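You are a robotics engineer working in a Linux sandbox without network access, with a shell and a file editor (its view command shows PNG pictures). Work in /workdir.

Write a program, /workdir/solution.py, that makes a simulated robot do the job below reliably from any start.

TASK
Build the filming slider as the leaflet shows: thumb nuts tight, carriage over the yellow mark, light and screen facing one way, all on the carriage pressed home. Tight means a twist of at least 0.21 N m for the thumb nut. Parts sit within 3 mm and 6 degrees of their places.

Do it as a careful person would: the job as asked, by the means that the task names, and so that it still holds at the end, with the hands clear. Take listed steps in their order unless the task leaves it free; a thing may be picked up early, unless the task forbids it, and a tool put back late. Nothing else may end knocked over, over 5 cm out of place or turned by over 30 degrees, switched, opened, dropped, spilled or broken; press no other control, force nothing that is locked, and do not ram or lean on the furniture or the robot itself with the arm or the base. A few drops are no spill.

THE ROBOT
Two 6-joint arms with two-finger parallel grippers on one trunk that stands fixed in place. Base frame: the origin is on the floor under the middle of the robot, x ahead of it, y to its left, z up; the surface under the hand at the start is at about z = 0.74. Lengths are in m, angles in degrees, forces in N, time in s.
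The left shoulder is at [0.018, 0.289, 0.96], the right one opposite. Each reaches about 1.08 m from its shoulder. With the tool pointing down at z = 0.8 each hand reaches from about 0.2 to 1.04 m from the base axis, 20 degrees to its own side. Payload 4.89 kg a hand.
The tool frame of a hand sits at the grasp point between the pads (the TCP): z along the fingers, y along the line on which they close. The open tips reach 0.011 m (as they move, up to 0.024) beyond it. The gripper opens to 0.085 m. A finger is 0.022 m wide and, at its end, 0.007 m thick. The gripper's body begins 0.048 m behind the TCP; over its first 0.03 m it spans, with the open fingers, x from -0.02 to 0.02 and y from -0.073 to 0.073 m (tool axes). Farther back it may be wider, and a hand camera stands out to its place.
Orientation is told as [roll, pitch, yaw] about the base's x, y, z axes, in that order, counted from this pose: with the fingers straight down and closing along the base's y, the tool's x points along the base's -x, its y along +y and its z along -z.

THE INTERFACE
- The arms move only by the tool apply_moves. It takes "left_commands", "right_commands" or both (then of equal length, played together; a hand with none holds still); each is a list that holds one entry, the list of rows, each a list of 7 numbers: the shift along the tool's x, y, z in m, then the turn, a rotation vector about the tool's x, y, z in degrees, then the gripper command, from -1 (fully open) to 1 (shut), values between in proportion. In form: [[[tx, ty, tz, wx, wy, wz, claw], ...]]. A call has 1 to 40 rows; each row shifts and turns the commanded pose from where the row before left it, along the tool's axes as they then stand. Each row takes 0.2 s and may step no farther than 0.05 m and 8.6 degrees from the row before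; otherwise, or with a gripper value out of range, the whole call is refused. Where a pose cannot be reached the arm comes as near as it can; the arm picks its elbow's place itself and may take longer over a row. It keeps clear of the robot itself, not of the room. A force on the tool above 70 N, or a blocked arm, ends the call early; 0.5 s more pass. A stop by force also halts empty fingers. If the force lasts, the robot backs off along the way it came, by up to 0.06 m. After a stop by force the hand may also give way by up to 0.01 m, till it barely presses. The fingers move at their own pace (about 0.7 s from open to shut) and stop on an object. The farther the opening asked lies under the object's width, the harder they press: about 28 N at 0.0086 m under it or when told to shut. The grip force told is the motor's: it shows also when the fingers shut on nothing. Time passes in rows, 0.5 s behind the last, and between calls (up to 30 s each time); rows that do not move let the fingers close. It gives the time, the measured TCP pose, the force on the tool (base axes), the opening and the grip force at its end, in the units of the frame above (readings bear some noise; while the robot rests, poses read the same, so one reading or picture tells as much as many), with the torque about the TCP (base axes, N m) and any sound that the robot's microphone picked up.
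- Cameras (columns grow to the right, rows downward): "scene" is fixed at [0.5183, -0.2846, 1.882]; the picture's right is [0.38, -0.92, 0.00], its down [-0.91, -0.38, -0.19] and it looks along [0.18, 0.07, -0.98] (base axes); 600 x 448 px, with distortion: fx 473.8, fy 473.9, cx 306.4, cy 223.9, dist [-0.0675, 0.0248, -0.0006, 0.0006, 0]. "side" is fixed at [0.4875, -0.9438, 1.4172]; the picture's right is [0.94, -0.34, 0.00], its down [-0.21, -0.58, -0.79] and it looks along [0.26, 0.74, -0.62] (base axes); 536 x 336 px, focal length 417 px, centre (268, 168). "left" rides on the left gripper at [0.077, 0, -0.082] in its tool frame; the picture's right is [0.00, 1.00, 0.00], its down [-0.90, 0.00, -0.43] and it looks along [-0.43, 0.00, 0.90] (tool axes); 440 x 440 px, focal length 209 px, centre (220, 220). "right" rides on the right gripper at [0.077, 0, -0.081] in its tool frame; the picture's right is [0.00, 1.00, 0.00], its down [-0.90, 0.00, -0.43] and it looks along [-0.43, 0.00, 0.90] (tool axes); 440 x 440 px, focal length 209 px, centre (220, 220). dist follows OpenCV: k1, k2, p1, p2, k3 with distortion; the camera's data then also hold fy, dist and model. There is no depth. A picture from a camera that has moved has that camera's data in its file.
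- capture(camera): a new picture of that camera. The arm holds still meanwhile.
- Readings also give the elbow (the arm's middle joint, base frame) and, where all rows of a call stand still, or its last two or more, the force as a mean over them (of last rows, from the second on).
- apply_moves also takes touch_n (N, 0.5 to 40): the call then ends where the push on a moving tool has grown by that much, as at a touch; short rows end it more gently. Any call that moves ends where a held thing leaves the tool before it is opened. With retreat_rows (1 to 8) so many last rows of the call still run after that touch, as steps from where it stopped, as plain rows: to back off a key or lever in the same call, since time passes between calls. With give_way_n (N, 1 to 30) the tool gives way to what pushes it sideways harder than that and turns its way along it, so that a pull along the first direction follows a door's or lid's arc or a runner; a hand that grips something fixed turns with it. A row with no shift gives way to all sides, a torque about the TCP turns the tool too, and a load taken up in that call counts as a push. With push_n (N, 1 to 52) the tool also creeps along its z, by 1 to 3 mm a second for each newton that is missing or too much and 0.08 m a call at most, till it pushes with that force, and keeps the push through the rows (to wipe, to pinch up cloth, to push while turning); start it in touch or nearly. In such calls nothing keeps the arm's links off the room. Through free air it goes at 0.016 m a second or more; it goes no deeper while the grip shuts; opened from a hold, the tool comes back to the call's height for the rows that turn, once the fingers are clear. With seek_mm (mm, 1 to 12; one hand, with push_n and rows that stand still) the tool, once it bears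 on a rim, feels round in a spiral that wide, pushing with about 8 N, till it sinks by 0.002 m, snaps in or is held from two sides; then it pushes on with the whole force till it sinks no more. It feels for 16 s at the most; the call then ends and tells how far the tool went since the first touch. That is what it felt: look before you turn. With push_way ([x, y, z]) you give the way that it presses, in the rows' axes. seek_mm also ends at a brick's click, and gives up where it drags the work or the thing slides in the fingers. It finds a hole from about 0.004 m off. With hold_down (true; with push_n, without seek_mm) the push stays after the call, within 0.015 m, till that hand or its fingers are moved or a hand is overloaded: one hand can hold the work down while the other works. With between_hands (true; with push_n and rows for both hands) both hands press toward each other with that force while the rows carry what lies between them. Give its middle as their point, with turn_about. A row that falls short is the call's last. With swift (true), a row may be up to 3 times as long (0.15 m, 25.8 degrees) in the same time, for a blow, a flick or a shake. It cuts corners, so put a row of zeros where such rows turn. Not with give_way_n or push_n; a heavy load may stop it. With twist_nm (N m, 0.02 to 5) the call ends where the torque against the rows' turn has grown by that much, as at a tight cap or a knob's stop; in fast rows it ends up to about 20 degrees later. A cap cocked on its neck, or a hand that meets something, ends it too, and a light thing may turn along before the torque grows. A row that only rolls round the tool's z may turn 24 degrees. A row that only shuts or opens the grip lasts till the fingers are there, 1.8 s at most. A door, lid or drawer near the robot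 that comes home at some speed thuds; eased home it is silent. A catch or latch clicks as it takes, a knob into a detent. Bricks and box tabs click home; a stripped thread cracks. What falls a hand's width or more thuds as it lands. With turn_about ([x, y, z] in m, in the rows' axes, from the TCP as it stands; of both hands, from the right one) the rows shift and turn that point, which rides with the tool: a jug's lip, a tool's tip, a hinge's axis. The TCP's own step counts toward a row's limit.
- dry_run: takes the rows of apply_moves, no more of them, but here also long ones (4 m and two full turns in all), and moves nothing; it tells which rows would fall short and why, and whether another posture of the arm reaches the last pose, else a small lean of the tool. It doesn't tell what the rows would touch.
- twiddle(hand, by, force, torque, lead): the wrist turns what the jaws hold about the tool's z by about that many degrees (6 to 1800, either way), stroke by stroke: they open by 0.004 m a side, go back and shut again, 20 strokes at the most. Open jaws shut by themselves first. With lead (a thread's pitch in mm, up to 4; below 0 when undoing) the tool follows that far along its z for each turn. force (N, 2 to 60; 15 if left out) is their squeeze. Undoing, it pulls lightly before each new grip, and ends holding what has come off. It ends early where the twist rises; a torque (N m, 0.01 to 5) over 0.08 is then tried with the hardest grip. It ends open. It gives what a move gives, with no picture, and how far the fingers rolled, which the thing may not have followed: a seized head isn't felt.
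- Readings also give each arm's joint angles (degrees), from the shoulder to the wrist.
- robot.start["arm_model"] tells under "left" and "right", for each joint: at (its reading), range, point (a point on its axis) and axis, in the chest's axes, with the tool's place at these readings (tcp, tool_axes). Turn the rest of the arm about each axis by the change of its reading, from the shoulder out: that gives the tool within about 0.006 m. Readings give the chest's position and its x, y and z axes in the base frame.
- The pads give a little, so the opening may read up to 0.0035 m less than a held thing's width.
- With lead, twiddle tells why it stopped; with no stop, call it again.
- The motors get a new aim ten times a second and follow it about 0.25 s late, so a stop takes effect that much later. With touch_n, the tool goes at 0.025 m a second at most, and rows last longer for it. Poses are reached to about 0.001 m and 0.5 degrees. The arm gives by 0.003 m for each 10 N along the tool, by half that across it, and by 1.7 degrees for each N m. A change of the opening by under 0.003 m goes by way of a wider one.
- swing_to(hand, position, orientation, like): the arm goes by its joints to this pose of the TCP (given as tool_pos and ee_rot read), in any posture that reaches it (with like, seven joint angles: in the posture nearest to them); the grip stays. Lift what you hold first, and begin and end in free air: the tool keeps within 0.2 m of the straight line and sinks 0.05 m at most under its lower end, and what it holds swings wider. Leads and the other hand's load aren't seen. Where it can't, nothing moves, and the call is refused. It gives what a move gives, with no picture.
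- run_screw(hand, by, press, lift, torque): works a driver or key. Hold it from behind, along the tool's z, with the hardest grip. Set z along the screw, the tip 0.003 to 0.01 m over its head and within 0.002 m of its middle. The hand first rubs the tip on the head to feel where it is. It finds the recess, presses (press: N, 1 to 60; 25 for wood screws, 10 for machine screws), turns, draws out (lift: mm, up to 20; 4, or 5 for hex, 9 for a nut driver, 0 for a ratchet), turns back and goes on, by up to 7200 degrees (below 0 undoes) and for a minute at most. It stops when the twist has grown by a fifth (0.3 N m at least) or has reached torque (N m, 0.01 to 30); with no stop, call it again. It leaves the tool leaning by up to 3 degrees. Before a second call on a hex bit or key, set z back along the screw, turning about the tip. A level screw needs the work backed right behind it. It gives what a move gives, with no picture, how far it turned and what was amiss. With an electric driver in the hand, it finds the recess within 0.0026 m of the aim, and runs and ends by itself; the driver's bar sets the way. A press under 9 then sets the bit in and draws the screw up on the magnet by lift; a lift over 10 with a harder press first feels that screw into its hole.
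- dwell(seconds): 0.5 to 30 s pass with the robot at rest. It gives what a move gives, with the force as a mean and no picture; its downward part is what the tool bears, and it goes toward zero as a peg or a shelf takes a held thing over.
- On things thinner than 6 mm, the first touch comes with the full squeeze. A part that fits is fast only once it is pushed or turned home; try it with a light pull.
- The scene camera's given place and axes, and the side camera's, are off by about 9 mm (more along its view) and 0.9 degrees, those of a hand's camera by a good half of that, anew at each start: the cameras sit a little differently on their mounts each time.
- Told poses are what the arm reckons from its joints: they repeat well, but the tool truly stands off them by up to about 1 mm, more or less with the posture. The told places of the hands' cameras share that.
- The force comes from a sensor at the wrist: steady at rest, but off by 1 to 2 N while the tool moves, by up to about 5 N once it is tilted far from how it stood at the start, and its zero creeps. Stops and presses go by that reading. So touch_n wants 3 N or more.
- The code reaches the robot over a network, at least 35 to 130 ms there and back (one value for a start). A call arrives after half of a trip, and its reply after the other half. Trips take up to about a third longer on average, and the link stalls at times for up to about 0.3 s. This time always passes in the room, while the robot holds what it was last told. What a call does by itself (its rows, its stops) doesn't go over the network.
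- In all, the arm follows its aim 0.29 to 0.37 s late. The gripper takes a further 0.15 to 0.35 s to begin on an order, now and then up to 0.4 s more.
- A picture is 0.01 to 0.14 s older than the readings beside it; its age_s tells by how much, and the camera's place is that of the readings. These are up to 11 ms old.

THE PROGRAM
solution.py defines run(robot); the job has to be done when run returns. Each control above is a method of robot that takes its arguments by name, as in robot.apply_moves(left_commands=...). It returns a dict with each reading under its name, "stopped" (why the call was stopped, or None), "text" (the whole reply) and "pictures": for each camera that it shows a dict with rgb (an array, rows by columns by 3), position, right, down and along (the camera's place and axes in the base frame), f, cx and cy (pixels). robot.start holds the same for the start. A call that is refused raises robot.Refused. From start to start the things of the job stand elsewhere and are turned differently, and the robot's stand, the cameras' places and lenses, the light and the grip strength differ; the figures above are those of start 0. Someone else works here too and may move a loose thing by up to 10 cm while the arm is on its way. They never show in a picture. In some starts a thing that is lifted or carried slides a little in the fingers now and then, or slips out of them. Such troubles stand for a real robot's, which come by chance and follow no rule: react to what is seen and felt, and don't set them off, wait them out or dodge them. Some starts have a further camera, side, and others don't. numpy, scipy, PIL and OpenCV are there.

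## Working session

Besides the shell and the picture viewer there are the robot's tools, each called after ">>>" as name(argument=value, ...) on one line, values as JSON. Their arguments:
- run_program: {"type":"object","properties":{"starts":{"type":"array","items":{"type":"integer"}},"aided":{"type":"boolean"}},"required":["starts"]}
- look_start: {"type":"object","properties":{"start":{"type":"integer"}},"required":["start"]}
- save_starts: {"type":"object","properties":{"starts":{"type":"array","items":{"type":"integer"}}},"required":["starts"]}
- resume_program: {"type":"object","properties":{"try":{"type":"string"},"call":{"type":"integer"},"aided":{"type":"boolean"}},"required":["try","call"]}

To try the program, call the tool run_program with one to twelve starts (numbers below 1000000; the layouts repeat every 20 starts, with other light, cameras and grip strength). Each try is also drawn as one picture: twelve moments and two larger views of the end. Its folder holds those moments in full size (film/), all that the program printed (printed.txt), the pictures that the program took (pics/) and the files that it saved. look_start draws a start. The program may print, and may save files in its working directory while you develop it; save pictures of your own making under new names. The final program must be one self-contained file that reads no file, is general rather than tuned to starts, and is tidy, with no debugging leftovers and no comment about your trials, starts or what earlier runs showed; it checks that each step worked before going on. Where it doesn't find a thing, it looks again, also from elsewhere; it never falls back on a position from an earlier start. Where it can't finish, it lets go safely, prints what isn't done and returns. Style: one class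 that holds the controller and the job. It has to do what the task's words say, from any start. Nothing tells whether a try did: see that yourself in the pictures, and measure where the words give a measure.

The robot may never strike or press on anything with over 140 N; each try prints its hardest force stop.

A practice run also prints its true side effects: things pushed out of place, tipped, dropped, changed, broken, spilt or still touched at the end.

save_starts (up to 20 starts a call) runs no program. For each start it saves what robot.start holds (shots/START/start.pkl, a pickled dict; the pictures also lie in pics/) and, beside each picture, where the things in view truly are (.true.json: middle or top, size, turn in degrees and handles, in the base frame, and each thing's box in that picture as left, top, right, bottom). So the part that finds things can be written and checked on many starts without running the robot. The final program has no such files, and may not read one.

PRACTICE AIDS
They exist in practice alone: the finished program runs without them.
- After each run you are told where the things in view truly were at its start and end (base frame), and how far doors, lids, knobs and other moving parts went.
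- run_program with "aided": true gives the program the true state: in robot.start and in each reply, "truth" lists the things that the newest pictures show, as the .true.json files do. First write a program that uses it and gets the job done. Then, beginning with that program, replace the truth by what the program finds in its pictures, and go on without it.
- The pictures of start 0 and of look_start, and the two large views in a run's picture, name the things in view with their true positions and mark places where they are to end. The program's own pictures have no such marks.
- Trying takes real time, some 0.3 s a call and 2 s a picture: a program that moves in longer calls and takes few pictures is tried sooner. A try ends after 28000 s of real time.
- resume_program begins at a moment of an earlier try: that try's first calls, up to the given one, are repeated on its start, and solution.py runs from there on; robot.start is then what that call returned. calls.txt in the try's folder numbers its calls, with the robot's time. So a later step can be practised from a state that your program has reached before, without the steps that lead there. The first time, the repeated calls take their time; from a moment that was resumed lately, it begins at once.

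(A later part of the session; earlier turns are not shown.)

View /workdir/v/a.png

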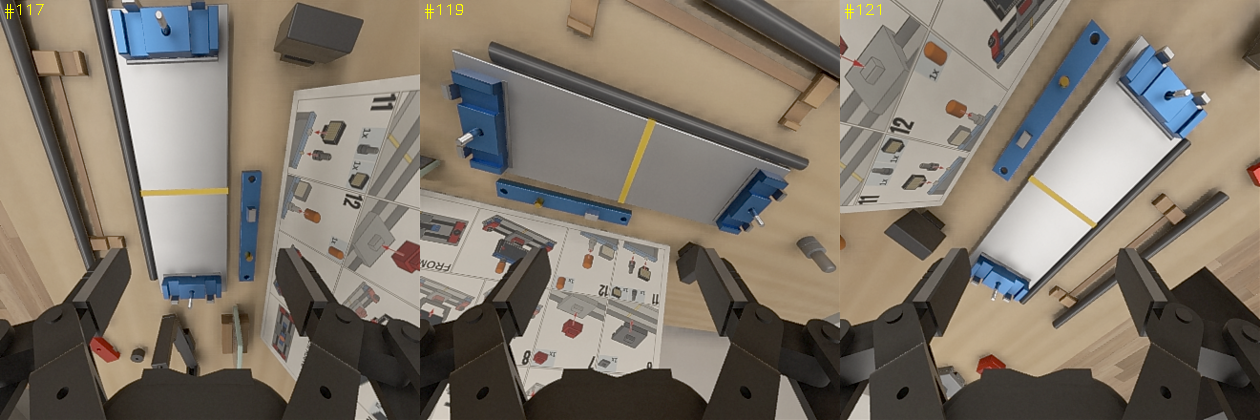

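```bash
cd /workdir; for s in 41 43 44 46 48 51 52 55 57; do echo "== $s"; grep -E "^(MISHAP|CAUGHT|SLID|tight|final|REGRIP|regripped)" runs/027_start$s/log.txt | cut -c1-130; grep -oE 'rolled: [0-9.]+ strokes: [0-9]+' runs/027_start$s/log.txt | awk '{printf "%d/%d ",$2,$4}'; echo; done; grep -B32 -A40 "MISHAP the cradle" runs/027_start43/log.txt | grep -vE "^hold|^held|^review " | cut -c1-190 | head -52
```

```text
== 41
MISHAP the saddle is not where it was 
SLID 0.03453
SLID 0.03322
tight the twist at the wrist rose to the torque asked for [-0.06 -0.19 0.40 | 0.00 0.00 -0.00]
tight the twist at the wrist rose to the torque asked for [-0.35 -0.05 0.12 | 0.00 -0.00 0.00]
SLID 0.0327
REGRIP riser right (3.744 52.5 0) (1 0 52.5 3) 3.08
regripped 0 2.5
final 0.0009027 (1 1) (0.691 0.5629 0.4802 0.9125 0.8458 0.7462 0.7206 0.7408 0.8195 0.8679 0.8658 0.7118 0.4902 0.9204 0.9068 0.6
1060/7 900/6 252/4 1060/7 900/6 278/4 
== 43
MISHAP the saddle is not where it was 
tight the twist at the wrist rose to the torque asked for [-0.12 -0.14 0.19 | 0.00 0.00 0.00]
tight the twist at the wrist rose to the torque asked for [0.08 -0.01 0.21 | -0.00 0.00 0.00]
MISHAP the cradle does not sit in its place 
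SLID 0.03098
REGRIP riser left (-5.229 52.5 0) (1 0 52.5 3) 3.08
regripped 0 2.8
final 0.0001077 (1 1) (0.4909 0.4892 0.425 0.9235 0.7912 0.6819 0.5693 0.7453 0.7714 0.8974 0.9309 0.6345 0.2958 0.6997 0.8513 0.8
1050/7 900/6 842/7 0/2 1040/7 900/6 399/5 
== 44
MISHAP the saddle slipped out of the fingers 
SLID 0.046
MISHAP the clamp slipped out of the fingers 
tight the twist at the wrist rose to the torque asked for [-0.10 -0.01 -0.21 | 0.00 -0.00 -0.00]
tight the twist at the wrist rose to the torque asked for [0.75 -0.51 -0.00 | 0.00 0.00 0.00]
SLID 0.06221
SLID 0.03252
REGRIP riser right (0.472 52.5 0) (1 0 52.5 3) 3.08
regripped 1 5.1
REGRIP cradle left (-89.17 -15.11 -0.3272) (2 0 345 -3.5) 5.517
regripped 2 4.3
REGRIP bar right (90.74 -7.356 0.1862) (0 180 352.5 3) 3.094
regripped 2 4.8
REGRIP light left (0.7722 -0.1011 0.1076) (1 0 0 3) 3
regripped 1 0.8
REGRIP microphone right (10.76 -0.09728 -0.004885) (0 180 0 -1.5) 5.94
regripped 1 4.4
REGRIP windscreen right (10.83 -7.506 0.02638) (0 0 352.5 9) 2.912
regripped 1 4.5
REGRIP riser right (0.8954 52.52 -0.06339) (1 0 52.5 3) 3.08
regripped 0 -0.3
final -0.0005844 (1 1) (0.7179 0.5392 0.5365 0.8855 0.7997 0.7865 0.7716 0.8128 0.7855 0.7767 0.7983 0.6311 0.4788 0.7256 0.727 0.
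1060/7 900/6 279/4 1050/7 900/6 279/4 
== 46
SLID 0.03061
tight the twist at the wrist rose to the torque asked for [-0.08 -0.00 -0.10 | -0.00 -0.00 0.00]
tight the twist at the wrist rose to the torque asked for [0.44 -0.32 0.73 | 0.00 0.00 -0.00]
SLID 0.05275
REGRIP riser right (-1.144 52.5 0) (1 0 52.5 3) 3.08
regripped 0 3.3
final -0.0007076 (1 1) (0.9089 0.6901 0.6774 0.9428 0.9072 0.8588 0.8016 0.8891 0.8482 0.9031 0.9977 0.7778 0.6753 0.9136 0.9564 0
1060/7 900/6 436/5 1050/7 900/6 277/4 
== 48
MISHAP the rail slipped out of the fingers 
SLID 0.03764
SLID 0.04209
tight the twist at the wrist rose to the torque asked for [-0.08 -0.14 0.19 | 0.00 0.00 -0.00]
SLID 0.1176
SLID 0.2141
SLID 0.03258
tight the twist at the wrist rose to the torque asked for [0.62 -0.17 0.19 | 0.00 0.00 0.00]
SLID 0.03144
SLID 0.03085
SLID 0.04453
SLID 0.2149
CAUGHT [-0.72 0.34 14.70 | 0.29 0.39 -0.05] ()
CAUGHT [-0.53 0.34 14.33 | 0.24 0.34 -0.01] ()
CAUGHT [-0.59 1.26 14.53 | 0.35 0.30 0.02] ()
CAUGHT [-0.41 -0.51 14.28 | 0.02 0.70 0.07] ()
CAUGHT [0.96 -0.48 14.13 | 0.14 0.02 0.18] ()
REGRIP riser right (-1.359 52.5 0) (1 0 52.5 3) 3.08
regripped 0 3
final 0.0007868 (1 1) (0.7516 0.735 0.6188 0.9486 0.9005 0.7831 0.7451 0.8324 0.8657 0.9363 0.9591 0.786 0.5477 0.8118 0.8631 0.69
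1060/7 900/6 250/4 1050/7 900/6 431/5 
== 51
SLID 0.03655
SLID 0.039
MISHAP the clamp slipped out of the fingers 
tight the twist at the wrist rose to the torque asked for [-0.16 0.05 -0.28 | -0.00 -0.00 -0.00]
tight the twist at the wrist rose to the torque asked for [0.58 -0.47 0.40 | 0.00 0.00 -0.00]
MISHAP the carriage is not where it was 
SLID 0.03297
SLID 0.03375
SLID 0.05212
SLID 0.03362
SLID 0.03121
REGRIP riser right (-1.034 52.5 0) (1 0 52.5 3) 3.08
regripped 0 5.1
final 0.002196 (1 1) (0.7414 0.8218 0.677 0.962 0.9414 0.8314 0.8824 0.8323 0.8552 0.9845 1 0.8941 0.6746 0.8366 0.897 0.7173 0.75
REGRIP riser right (-1.552 52.55 0.01732) (1 0 52.5 3) 3.08
regripped 0 2.2
final 0.001733 (1 1) (0.7248 0.7908 0.7192 0.9695 0.949 0.8189 0.8879 0.7303 0.8028 0.9909 0.9972 0.8908 0.6052 0.8908 0.9315 0.78
REGRIP riser right (-1.691 52.35 0.06137) (1 0 52.5 3) 3.08
regripped 0 1.9
final 0.001563 (1 1) (0.7381 0.7266 0.6301 0.9539 0.9499 0.7949 0.8925 0.8117 0.8071 0.9398 1 0.8707 0.7296 0.887 0.9351 0.742 0.8
REGRIP riser right (-1.643 52.33 0.04495) (1 0 52.5 3) 3.08
regripped 0 3
1050/7 900/6 279/4 1050/7 900/6 280/4 
== 52
SLID 0.04029
tight the twist at the wrist rose to the torque asked for [-0.21 0.32 0.02 | -0.00 -0.00 -0.00]
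tight the twist at the wrist rose to the torque asked for [0.20 -0.23 1.36 | -0.00 0.00 0.00]
REGRIP riser right (0.5929 52.5 0) (1 0 52.5 3) 3.08
regripped 0 2.2
final -0.0001693 (1 1) (0.7481 0.591 0.5244 0.9408 0.8328 0.8032 0.7835 0.825 0.8619 0.9513 0.9582 0.7709 0.5199 0.871 0.895 0.669
1050/7 900/6 279/4 1050/7 900/6 279/4 
== 55
SLID 0.04073
MISHAP the saddle is not where it was 
SLID 0.03432
SLID 0.04433
tight the twist at the wrist rose to the torque asked for [-0.12 -0.10 0.08 | 0.00 -0.00 0.00]
tight the twist at the wrist rose to the torque asked for [0.63 -0.51 0.24 | 0.00 0.00 -0.00]
SLID 0.04798
SLID 0.03812
SLID 0.06121
REGRIP riser right (-0.0292 52.5 0) (1 0 52.5 3) 3.08
regripped 0 0.3
final 0.0003788 (1 1) (0.7484 0.5986 0.6204 0.9252 0.8588 0.7985 0.7661 0.8014 0.8126 0.8856 0.9425 0.7493 0.3889 0.8699 0.839 0.6
1060/7 900/6 277/4 1060/7 900/6 277/4 
== 57
SLID 0.03878
tight the twist at the wrist rose to the torque asked for [-0.26 -0.03 -0.31 | -0.00 -0.00 0.00]
SLID 0.03297
tight the twist at the wrist rose to the torque asked for [0.53 -0.46 0.20 | 0.00 0.00 0.00]
SLID 0.03726
REGRIP riser right (-1.325 52.5 0) (1 0 52.5 3) 3.08
regripped 0 2.4
final -0.0006238 (1 1) (0.5928 0.4547 0.5335 0.953 0.867 0.7339 0.7263 0.6099 0.8113 0.9219 0.9949 0.6866 0.372 0.7875 0.8502 0.80
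1050/7 900/6 278/4 1060/7 900/6 278/4 
bed [0.02 0.04 -0.09 | -0.00 -0.00 0.10] (0.7625 50)
tower [0.24 -0.01 30.61 | -0.03 -0.01 0.11]
support [-0.00 0.04 -0.00 | 0.00 0.00 0.04] (0.9753 22)
gauge 0.6277
hover [-0.70 -0.13 19.33 | -0.08 0.20 -0.17]
   #349 1049.2 apply r 3 {'touch_n': 5} (0.5929 -0.021 0.856) F (0.4 0.2 -1.8) T (-0.01 0.11 0.01) w 0.036 20.3 
near [0.16 -0.73 16.49 | 0.22 -0.20 -0.23]
   #350 1050.3 apply r 2 {'touch_n': 5} (0.5927 -0.0209 0.8545) F (0.2 0.4 -1.2) T (-0.03 0.08 0.02) w 0.036 20.2 
near [0.08 -0.94 14.99 | 0.22 -0.20 -0.23]
   #351 1051.5 apply r 2 {'touch_n': 5} (0.5943 -0.0215 0.8538) F (-0.1 0.8 -1.5) T (-0.08 0.05 0) w 0.036 21.3 
near [0.35 0.52 14.33 | -0.08 0.20 0.33]
   #352 1052.6 apply r 2 {'touch_n': 5} (0.5939 -0.021 0.8533) F (0.2 0.5 -1.5) T (-0.05 0.1 -0.01) w 0.036 20.3 
near [-0.12 0.12 13.83 | -0.08 0.20 -0.17]
   #353 1058.3 apply r 25 {'touch_n': 3.5} (0.5936 -0.0208 0.8411) F (0.4 0.1 -0.9) T (-0.01 0.08 0.01) w 0.036 21 
down [-0.24 -0.19 1.62 | -0.08 0.10 -0.17] ()
   #354 1059.7 apply r 3  (0.5936 -0.0208 0.841) F (0.2 0.3 -0.2) T (-0.03 0.05 0.02) w 0.036 21.4 
   #355 1061.0 apply r 3  (0.5936 -0.0207 0.8407) F (0.1 0.3 2.3) T (-0.05 0.02 0.01) w 0.036 20.9 
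   #356 1062.3 apply r 3  (0.5936 -0.0208 0.8407) F (0.3 0.6 2.1) T (-0.1 0.05 0.02) w 0.036 21.6 
   #357 1063.6 apply r 3  (0.5936 -0.0209 0.8398) F (-0.4 -1.3 3.6) T (-0.1 0.03 -0.01) w 0.036 20.4 
      >  (heard: snap)
pressed True 5.1 [-0.10 -0.13 0.31 | 0.02 0.00 -0.26] (snap)
   #358 1066.2 apply r 2  (0.5936 -0.0209 0.8398) F (0.1 0.5 0) T (-0.03 0.08 0.02) w 0.0468 0.1 
   #359 1069.3 apply r 12  (0.5936 -0.0196 0.9524) F (0.2 0.6 -1) T (-0.06 0.07 -0.02) w 0.0468 0 
   #360 1071.1 apply r 5  (0.594 -0.0197 0.9921) F (0.2 0.3 -1) T (-0.02 0.09 -0.02) w 0.0852 0.1 
   #361 look right 
bed [0.11 0.07 -0.14 | -0.04 -0.00 -0.12] (0.7392 305)
tower [0.23 -0.10 30.60 | -0.04 -0.01 -0.07]
support [-0.01 0.02 0.00 | -0.00 -0.00 0.00] (0.4406 12)
gauge 0.5956
placed cradle [-0.10 -0.15 -0.05 | -0.10 0.08 -0.02] (0.4337 580)
MISHAP the cradle does not sit in its place 
CHECKPOINT 361
   #362 1072.7 apply l 2  (0.4189 0.6602 1.039) F (1 -0.4 -0.3) T (0.07 0.15 0.01) w 0.0852 0.1 
   #363 1073.8 apply r 2  (0.594 -0.0197 0.9919) F (0.3 0.5 -0.9) T (-0.04 0.11 -0.02) w 0.0852 0.1 
   #364 1079.0 apply r 22  (0.4208 -0.6592 1.043) F (0.2 0.9 -0.6) T (-0.07 0.1 0) w 0.0852 0 
   #365 1082.8 apply l 15  (0.4809 0.2849 0.9685) F (1 -0.7 -0.3) T (0.06 0.14 0.03) w 0.0852 0 
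   #366 look left 
   #367 1086.0 apply l 12  (0.6782 0.3042 1.003) F (1 -0.9 -0.4) T (0.11 0.14 0.02) w 0.0852 0 
   #368 look left 
   #369 1089.1 apply l 11  (0.5541 0.058 1.027) F (2.5 -0.5 -1) T (0.06 0.34 0.01) w 0.0852 0 
   #370 look left 
   #371 1093.9 apply l 20  (0.4202 0.6595 1.039) F (1 -0.6 -0.2) T (0.08 0.14 0.02) w 0.0852 0 
   #372 1097.5 apply r 14  (0.4778 -0.3165 0.9661) F (0.8 0.5 0.1) T (-0.03 0.17 0.01) w 0.0852 0.1 
   #373 look right 
   #374 1100.7 apply r 12  (0.6783 -0.3354 1.002) F (-0.1 0.4 -0.3) T (-0.04 0.04 0.03) w 0.0852 0.1 
   #375 look right 
   #376 1103.8 apply r 11  (0.5536 -0.0908 1.026) F (0.8 0.1 0.4) T (0.04 0.15 0.01) w 0.0852 0 
   #377 look right 
hunt cradle 0 (0.5938 -0.01633 0.8128) (0.5938 -0.01633 0.8128)
   #378 1119.5 apply r 13  (0.5882 -0.0046 1.004) F (0.3 0.7 0.2) T (-0.05 0.11 0.01) w 0.0852 0 
   #379 look right 
   #380 1123.9 apply r 18  (0.5641 -0.0523 0.9969) F (0.1 -0.1 1) T (0.04 0.09 0.01) w 0.0852 0.1 
```

```bash
cd /workdir; for r in runs/02[347]*; do echo -n "$(basename $r): $(grep '^gauge' $r/log.txt | awk '{print $2}' | sort -n | head -1) $(grep '^placed' $r/log.txt | sed 's/.*(//' | awk '{print $1}' | sort -n | head -1) $(grep '^sight' $r/log.txt | awk '{print $3}' | sort -n | awk '$1>0.12' | head -1) $(grep '^found' $r/log.txt | head -16| awk '{print $3, $2}' | sort -n | head -1); "; done; echo; awk '/^STEP/{s=$2} /^CAUGHT/{print FILENAME, s}' runs/02[347]*/log.txt | uniq -c; sed -n '/^STEP light/,/^placed light/p' runs/027_start48/log.txt | grep -vE "^bed|^gauge|^tower" | cut -c1-150 | sed -n '14,75p'
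```

```text
023_start0: 0.6866 0.698 0.3596 0.3763 windscreen; 023_start10: 0.6387 0.6605 0.3644 0.4346 rail; 023_start13: 0.6299 0.5835 0.346 0.4175 light; 023_start14: 0.5593 0.603 0.1207 0.3378 light; 024_start19: 0.6964 0.686 0.4159 0.4947 light; 024_start22: 0.7181 0.7303 0.4501 0.4451 rail; 024_start27: 0.4827 0.6381 0.291 0.4138 rail; 024_start34: 0.6382 0.6797 0.3543 0.3618 light; 027_start41: 0.6558 0.6299 0.3715 0.528 phone; 027_start43: 0.5956 0.4337 0.298 0.4275 rail; 027_start44: 0.6638 0.5694 0.3134 0.3937 light; 027_start45: 0.7631 0.8671 0.3233 0.3899 windscreen; 027_start46: 0.5578 0.6616 0.3374 0.4843 light; 027_start48: 0.6781 0.6987 0.3826 0.4983 rail; 027_start49: 0.8002 0.8261 0.3843 0.4999 phone; 027_start51: 0.6287 0.718 0.4029 0.5312 windscreen; 027_start52: 0.5439 0.6725 0.3568 0.4394 windscreen; 027_start55: 0.7109 0.6749 0.4228 0.4421 windscreen; 027_start56: 0.7207 0.8405 0.3835 0.4706 rail; 027_start57: 0.6008 0.6316 0.3311 0.4619 cradle; 
      5 runs/027_start48/log.txt light
   #443 1189.0 apply l 6 {'touch_n': 7} (0.7561 0.0271 0.7922) F (0.6 -0.3 -1.4) T (0.03 0.08 0.01) w 0.0328 0 
   #444 1189.9 apply l 1  (0.7556 0.0267 0.792) F (0.8 0.2 -2.2) T (-0.04 0.1 0.01) w 0.0328 0.1 
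   #445 1191.4 apply l 2  (0.7556 0.0267 0.7921) F (0.3 0.3 -1.7) T (-0.05 0.05 0) w 0.0221 42.6 
   #446 look left 
match (0.7887 110)
grasped 0.0221 [-0.02 0.34 -0.00 | 0.00 0.00 0.04] [0.16 0.37 -0.18 | 0.30 0.30 -0.32]
   #447 1193.3 apply l 5  (0.7555 0.0266 0.8267) F (0.5 0 -1.9) T (-0.02 0.07 0.01) w 0.0221 43 
   #448 1200.1 apply l 30  (0.6209 -0.0034 1.014) F (1.2 0.1 -2.2) T (-0.02 0.15 0.01) w 0.0221 43 
   #449 1201.9 apply l 5 {'touch_n': 5} (0.6201 -0.0036 1.003) F (0.6 0 -1.5) T (0.03 0.07 0.01) w 0.0221 43.4 
   #450 look left 
hold 0.2571 [-0.00 -0.05 -0.00 | -0.01 0.00 -0.02]
held 0.0002341
hold 0.5744 [0.02 -0.15 2.90 | -0.01 0.00 -0.05]
SLID 0.04453
hold 0.7859 [0.32 -0.33 1.47 | 0.12 3.93 -0.16]
SLID 0.2149
support [0.01 0.00 -0.00 | -0.00 -0.00 0.01] (0.7986 72)
hover [-3.59 -0.69 33.97 | -0.08 4.04 0.31]
   #451 1204.7 apply l 6 {'touch_n': 5} (0.6201 -0.0037 0.9881) F (0.5 -0.1 -1.5) T (-0.02 0.07 0) w 0.0221 42.6 
   #452 look left 
hold 0.8397 [0.00 -0.01 -0.00 | 0.01 -0.00 -0.01]
held 7.517e-05
hold 0.8438 [0.01 -0.02 -0.02 | 0.02 -0.00 -0.02]
hold 0.8839 [0.23 -0.10 0.76 | 0.12 -3.69 -0.10]
support [0.07 -0.00 0.00 | -0.00 0.01 -0.01] (0.8452 72)
hover [0.15 -0.44 19.61 | -0.00 -0.21 -0.07]
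   #453 1206.9 apply l 3 {'touch_n': 5} (0.62 -0.0035 0.985) F (0.1 -0.5 -1.3) T (0.05 0.02 0) w 0.0221 42.8 
near [-0.04 -0.54 16.51 | -0.00 -0.21 -0.07]
   #454 1208.0 apply l 2 {'touch_n': 5} (0.6207 -0.0044 0.9835) F (0.4 0.4 -1.2) T (-0.07 0.06 0) w 0.0221 43.1 
near [0.56 -0.19 15.01 | -0.40 0.09 -0.10]
   #455 1209.2 apply l 2 {'touch_n': 5} (0.6205 -0.003 0.9834) F (0.3 -0.7 0.3) T (0.02 0.06 0) w 0.0221 43.3 
near [-0.56 -0.05 14.91 | -0.00 -0.21 -0.07]
   #456 1210.3 apply l 2 {'touch_n': 5} (0.6207 -0.0034 0.9833) F (0.1 0.8 3.7) T (0.01 0.1 0) w 0.0221 42.8 
near [-0.44 0.16 14.81 | -0.01 0.09 -0.07]
   #457 1212.0 apply l 27 {'touch_n': 3.5} (0.6205 -0.0034 0.9835) F (0.7 -0.2 -0.4) T (-0.07 0.08 -0.01) w 0.0221 42.8 stopped in row 6 (left hand): 
down [-0.53 0.05 15.00 | 0.09 0.19 -0.06] ()
   #458 1213.3 apply l 3  (0.6205 -0.0033 0.9835) F (0.3 -0.4 -1.1) T (-0.02 0.03 -0.01) w 0.0221 42.8 
   #459 1214.7 apply l 3  (0.6205 -0.0033 0.9834) F (0.7 -0.3 0.7) T (0.04 0.1 -0.01) w 0.0221 42.5 
   #460 1216.0 apply l 3  (0.6205 -0.0033 0.9834) F (0.6 -0.3 0.8) T (0.04 0.08 -0.02) w 0.0221 42.9 
   #461 1217.3 apply l 3  (0.6206 -0.0032 0.9834) F (0.5 -0.2 3.1) T (0.06 0.1 -0.02) w 0.0221 43.2 
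   #462 1218.7 apply l 3  (0.6206 -0.0032 0.9834) F (0.4 0.1 3) T (0.03 0.08 -0.01) w 0.0221 42.4 
   #463 1220.0 apply l 3  (0.6203 -0.0035 0.9833) F (0.8 0.6 5.5) T (0.18 0.01 -0.01) w 0.0221 42.4 
   #464 1221.3 apply l 3  (0.6202 -0.0036 0.9833) F (0.5 0.8 5.4) T (0.11 -0.01 -0.01) w 0.0221 43.1 
   #465 1222.7 apply l 3  (0.6205 -0.0034 0.9832) F (0.7 0.3 7.4) T (0.15 0.14 -0.03) w 0.0221 42.4 
   #466 1224.0 apply l 3  (0.6205 -0.0034 0.9832) F (0.4 0.8 7) T (0.07 0.08 -0.02) w 0.0221 42.9 
   #467 1225.4 apply l 3  (0.6206 -0.0034 0.9832) F (0.2 0.7 9.5) T (0.17 0.1 -0.01) w 0.0221 42.6 
pressed False 5.8 [-0.72 0.34 14.70 | 0.29 0.39 -0.05] ()
CAUGHT [-0.72 0.34 14.70 | 0.29 0.39 -0.05] ()
   #468 1227.1 apply l 5  (0.6206 -0.0039 0.9863) F (1 0 -2.2) T (-0.01 0.12 -0.03) w 0.0221 43.5 
   #469 1228.4 apply l 3 {'touch_n': 5} (0.6205 -0.0038 0.987) F (0.4 0.6 -1.5) T (-0.09 0.06 -0.01) w 0.0221 42.7 
   #470 look left 
hold 0.8298 [0.01 -0.02 0.01 | 0.01 0.00 -0.01]
held 0.0001393
hold 0.8359 [0.01 -0.03 0.04 | 0.02 -0.00 -0.02]
hold 0.8672 [0.25 -0.13 0.77 | 0.13 -3.54 -0.10]
support [0.01 0.02 -0.00 | -0.00 -0.01 0.02] (0.8608 72)
hover [0.25 -0.23 18.24 | -0.16 -0.16 0.06]
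   #471 1230.6 apply l 3 {'touch_n': 5} (0.6205 -0.0039 0.9855) F (-0.1 0.2 -2.3) T (-0.05 -0.03 0) w 0.0221 43 
near [0.35 -0.22 16.74 | -0.16 -0.16 0.06]
   #472 1231.8 apply l 2 {'touch_n': 5} (0.6206 -0.004 0.9841) F (0.8 -0.3 -1.7) T (0.02 0.11 -0.01) w 0.0221 42.7 
near [0.07 0.25 15.33 | 0.24 0.24 -0.01]
   #473 1233.8 apply l 28 {'touch_n': 3.5} (0.6205 -0.0038 0.9833) F (0.8 -1 -0.2) T (0.11 0.11 0) w 0.0221 42.5 stopped in row 7 (left hand): the for
```

```bash
cd /workdir && wc -l src/*.py && cat mk.sh && cat ed.py && cat src/a_geom.py
```

```text
   221 src/a_geom.py
   169 src/b_kinds.py
   463 src/c_vision.py
   350 src/d_class.py
   712 src/e_job.py
   185 src/z_dev.py
     8 src/z_dev1.py
    28 src/z_exp.py
  2136 total
cd /workdir
cat src/a_geom.py src/b_kinds.py src/c_vision.py src/d_class.py src/e_job.py > solution.py
python3 - "$@" >> solution.py <<'PY'
import sys,glob,pickle,base64
if len(sys.argv)>2:
    R=pickle.load(open(sorted(glob.glob('/workdir/runs/%s*'%sys.argv[1]))[0]+'/record.pkl','rb'))
    print('RESUME = %r'%base64.b64encode(R['states'][int(sys.argv[2])]))
else: print('RESUME = None')
import os
print('STOP = %s'%os.environ.get('STOP','None'))
print('BIAS = %s'%os.environ.get('BIAS','None'))
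print('DROP = %s'%os.environ.get('DROP','None'))
print('TEST = %s'%os.environ.get('TEST','None'))
PY
cat src/z_dev.py >> solution.py
python3 -c "import ast;ast.parse(open('/workdir/solution.py').read())"
def sub(path, old, new):
    s=open(path).read()
    assert s.count(old)==1, (path, old[:70], s.count(old))
    open(path,'w').write(s.replace(old,new))
def between(path, start, end, new):
    s=open(path).read()
    assert s.count(start)==1, (path,start,s.count(start))
    a=s.index(start); b=s.index(end,a+1) if end else len(s)
    open(path,'w').write(s[:a]+new+s[b:])
"""Builds the filming slider with two arms.

Every part is described by a few boxes and cylinders.  These shapes are fitted to the edges in the
hand cameras' pictures: to calibrate the cameras, to find the parts on the table, to see how a part
sits in the fingers and to see where it has to go.  Parts are set down by touch, pressed or screwed
home, and looked at again before the next step.  Lengths are in metres unless a shape gives them in
millimetres; poses are 4 x 4 matrices in the base frame.
"""
from functools import lru_cache, partial
from itertools import islice, product
from operator import itemgetter
from types import SimpleNamespace as Record

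import cv2
import numpy as np
from numpy.linalg import inv, norm
from scipy.spatial.transform import Rotation

MM = 0.001
DEG = np.pi / 180
HANDS = ("left", "right")


# ------------------------------------------------------------------------------------ poses

def pose(x=0.0, y=0.0, z=0.0, yaw=0.0):
    """An upright pose, turned by yaw degrees about z."""
    return twist([x, y, z, 0, 0, yaw * DEG])


def twist(step):
    """The pose of a shift and a rotation vector."""
    T = np.eye(4)
    T[:3, :3] = cv2.Rodrigues(np.array(step[3:], float))[0]
    T[:3, 3] = step[:3]
    return T


def untwist(T):
    return np.r_[T[:3, 3], Rotation.from_matrix(T[:3, :3]).as_rotvec()]


def carry(T, points):
    return np.asarray(points) @ T[:3, :3].T + T[:3, 3]


def shifted(T, x=0.0, y=0.0, z=0.0):
    """T moved along the base axes."""
    T = T.copy()
    T[:3, 3] += (x, y, z)
    return T


def yaw_of(T):
    return np.arctan2(T[1, 0], T[0, 0]) / DEG


def tilt_of(T):
    return np.arccos(np.clip(T[2, 2], -1, 1)) / DEG


def hand_pose(position, yaw=0.0, lean=0.0, cant=0.0):
    """A tool pose with the fingers down, leaning by degrees away from the camera's side and canted to one finger's."""
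    return pose(*position, yaw) @ twist([0, 0, 0, cant * DEG, 0, 0]) @ twist([0, 0, 0, 0, (180 - lean) * DEG, 0])


def hand_angles(T):
    """The yaw, the lean and the cant of a tool pose."""
    return np.array([np.arctan2(-T[0, 1], T[1, 1]), np.arctan2(-T[2, 0], -T[2, 2]), np.arcsin(T[2, 1])]) / DEG


def alike(T, other, distance, angle):
    """Whether two poses lie within a distance and an angle of each other."""
    error = untwist(inv(T) @ other)
    return norm(error[:3]) < distance and norm(error[3:]) < angle * DEG


def wrap(angle, period=360.0):
    return (angle + period / 2) % period - period / 2


# ----------------------------------------------------------------------------------- shapes

def box(length, width, low, high, x=0.0, y=0.0):
    """A box, given in millimetres, as its lowest and highest corner."""
    return MM * np.array([[x - length / 2, y - width / 2, low], [x + length / 2, y + width / 2, high]])


def rod(diameter, low, high, x=0.0, y=0.0, axis=2):
    """A cylinder along an axis, given in millimetres; x and y place it on the two following axes."""
    order = [(axis + 1) % 3, (axis + 2) % 3, axis]
    return Record(r=diameter * MM / 2, low=low * MM, high=high * MM, at=MM * np.array([x, y]), order=order)


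def rim(cylinder, height, count):
    """Points round a cylinder and the tangents there."""
    angle = (np.arange(count) + 0.5) * 2 * np.pi / count
    ring = np.c_[np.cos(angle), np.sin(angle)]
    points, tangents = np.zeros((2, count, 3))
    points[:, cylinder.order] = np.c_[cylinder.at + cylinder.r * ring, np.full(count, height)]
    tangents[:, cylinder.order[:2]] = np.c_[-ring[:, 1], ring[:, 0]]
    return points, tangents


def stroke(start, end):
    """Points along a straight edge and the tangents there."""
    length = norm(end - start)
    count = int(np.clip(length / 0.00153, 2, 12 + length / 0.0053))
    points = start + np.outer((np.arange(count) + 0.5) / count, end - start)
    return points, np.tile((end - start) / length, (count, 1))


def inside(shape, points, margin=0.0):
    """Which points lie in the shape, grown by the margin."""
    found = np.zeros(len(points), bool)
    for low, high in shape.boxes:
        found |= ((points > low - margin) & (points < high + margin)).all(1)
    for c in shape.rods:
        q = points[:, c.order]
        found |= ((norm(q[:, :2] - c.at, axis=1) < c.r + margin)
                  & (q[:, 2] > c.low - margin) & (q[:, 2] < c.high + margin))
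    return found


def make_shape(boxes=(), rods=(), holes=(), lines=()):
    """A union of boxes and cylinders with its edges; holes and lines are drawn on its surface."""
    shape = Record(boxes=list(boxes), rods=list(rods), hulls=[])
    edges = []
    probe = 0.00021
    for corners in boxes:
        shape.hulls.append(np.array([[x, y, z] for x in corners[:, 0] for y in corners[:, 1] for z in corners[:, 2]]))
        for axis in range(3):
            u, v = np.eye(3)[[(axis + 1) % 3, (axis + 2) % 3]]
            for i in (0, 1):
                for j in (0, 1):
                    start, end = (corners[i] * u + corners[j] * v + corners[k] * np.eye(3)[axis] for k in (0, 1))
                    points, tangents = stroke(start, end)
                    solid = sum(inside(shape, points + probe * (a * u + b * v)).astype(int)
                                for a in (-1, 1) for b in (-1, 1))
                    edges.append((points[solid % 2 == 1], tangents[solid % 2 == 1]))
    for c in rods:
        shape.hulls.append(np.vstack([rim(c, height, 16)[0] for height in (c.low, c.high)]))
        edges += [rim(c, height, int(12 + c.r / 0.00053)) for height in (c.low, c.high)]
    edges += [rim(c, c.high, 20) for c in holes]
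    edges += [stroke(MM * np.array(start, float), MM * np.array(end, float)) for start, end in lines]
    shape.points, shape.tangents = (np.vstack(column) for column in zip(*edges))
    shape.corners = corners = np.vstack(shape.hulls or [shape.points])
    shape.low, shape.high = corners.min(0), corners.max(0)
    shape.bounds = np.array([hull.min(0) for hull in shape.hulls]), np.array([hull.max(0) for hull in shape.hulls])
    shape.middle = (shape.low + shape.high) / 2
    shape.radius = norm(shape.high - shape.middle)
    flanks = [stroke(*ends)[0] for c in rods for ends in zip(rim(c, c.low, 8)[0], rim(c, c.high, 8)[0])]
    shape.probes = np.vstack([shape.points[::3], corners] + [points[::2] for points in flanks])
    return shape


def heights(shape, T):
    """The heights of a shape's corners."""
    return carry(T, shape.corners)[:, 2]


def turned(shape, T, turn):
    """T after a turn about the shape's middle, given as a rotation vector in degrees along the shape's axes."""
    return T @ twist(np.r_[shape.middle, DEG * np.asarray(turn)]) @ pose(*-shape.middle)


def levelled(shape, T, level):
    """The pose nearest to T in which the shape lies square on a level surface."""
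    up = T[2, :3]
    face = np.sign(up) * (np.arange(3) == np.abs(up).argmax())
    axis = np.cross(face, up)
    T = turned(shape, T, axis / max(norm(axis), 1e-9) * np.arctan2(norm(axis), face @ up) / DEG)
    return shifted(T, z=level - heights(shape, T).min())


def hides(shape, points, eye, margin=-0.00015):
    """Which points the shape, grown by the margin, hides from the eye."""
    ray = eye - points
    ray[np.abs(ray) < 1e-9] = 1e-9
    hidden = np.zeros(len(points), bool)
    for low, high in shape.boxes:
        a, b = (low - margin - points) / ray, (high + margin - points) / ray
        hidden |= np.maximum(np.minimum(a, b).max(1), 0) < np.minimum(np.maximum(a, b).min(1), 1)
    for c in shape.rods:
        q, d = points[:, c.order], ray[:, c.order]
        offset = q[:, :2] - c.at
        square = (d[:, :2] ** 2).sum(1)
        nearest = -(offset * d[:, :2]).sum(1) / square
        half = np.sqrt(np.maximum(nearest ** 2 - ((offset ** 2).sum(1) - (c.r + margin) ** 2) / square, 0))
        a, b = (c.low - margin - q[:, 2]) / d[:, 2], (c.high + margin - q[:, 2]) / d[:, 2]
        enter = np.maximum(np.maximum(nearest - half, np.minimum(a, b)), 0)
        hidden |= enter < np.minimum(np.minimum(nearest + half, np.maximum(a, b)), 1)
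    return hidden


def edges_from(shape, eye):
    """The shape's edges, with the flanks of its cylinders as the eye sees them."""
    edges = [(shape.points, shape.tangents)]
    for c in shape.rods:
        offset = eye[c.order[:2]] - c.at
        if norm(offset) > 1.2 * c.r:
            for side in (-1, 1):
                angle = np.arctan2(offset[1], offset[0]) + side * np.arccos(c.r / norm(offset))
                ends = np.zeros((2, 3))
                ends[:, c.order[:2]] = c.at + c.r * np.array([np.cos(angle), np.sin(angle)])
                ends[:, c.order[2]] = c.low, c.high
                edges.append(stroke(*ends))
    return (np.vstack(column) for column in zip(*edges))


def touching(shape, T, other, other_T, margin):
    """Whether two shapes come within the margin of each other."""
    for a, b, relative in ((shape, other, inv(other_T) @ T), (other, shape, inv(T) @ other_T)):
        middle = carry(relative, a.middle)
        if norm(middle - np.clip(middle, b.low, b.high)) > a.radius + 2 * margin:
            return False
        points = carry(relative, a.probes)
        points = points[((points > b.low - margin) & (points < b.high + margin)).all(1)]
        if len(points) and inside(b, points, margin).any():
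            return True
    return False
```

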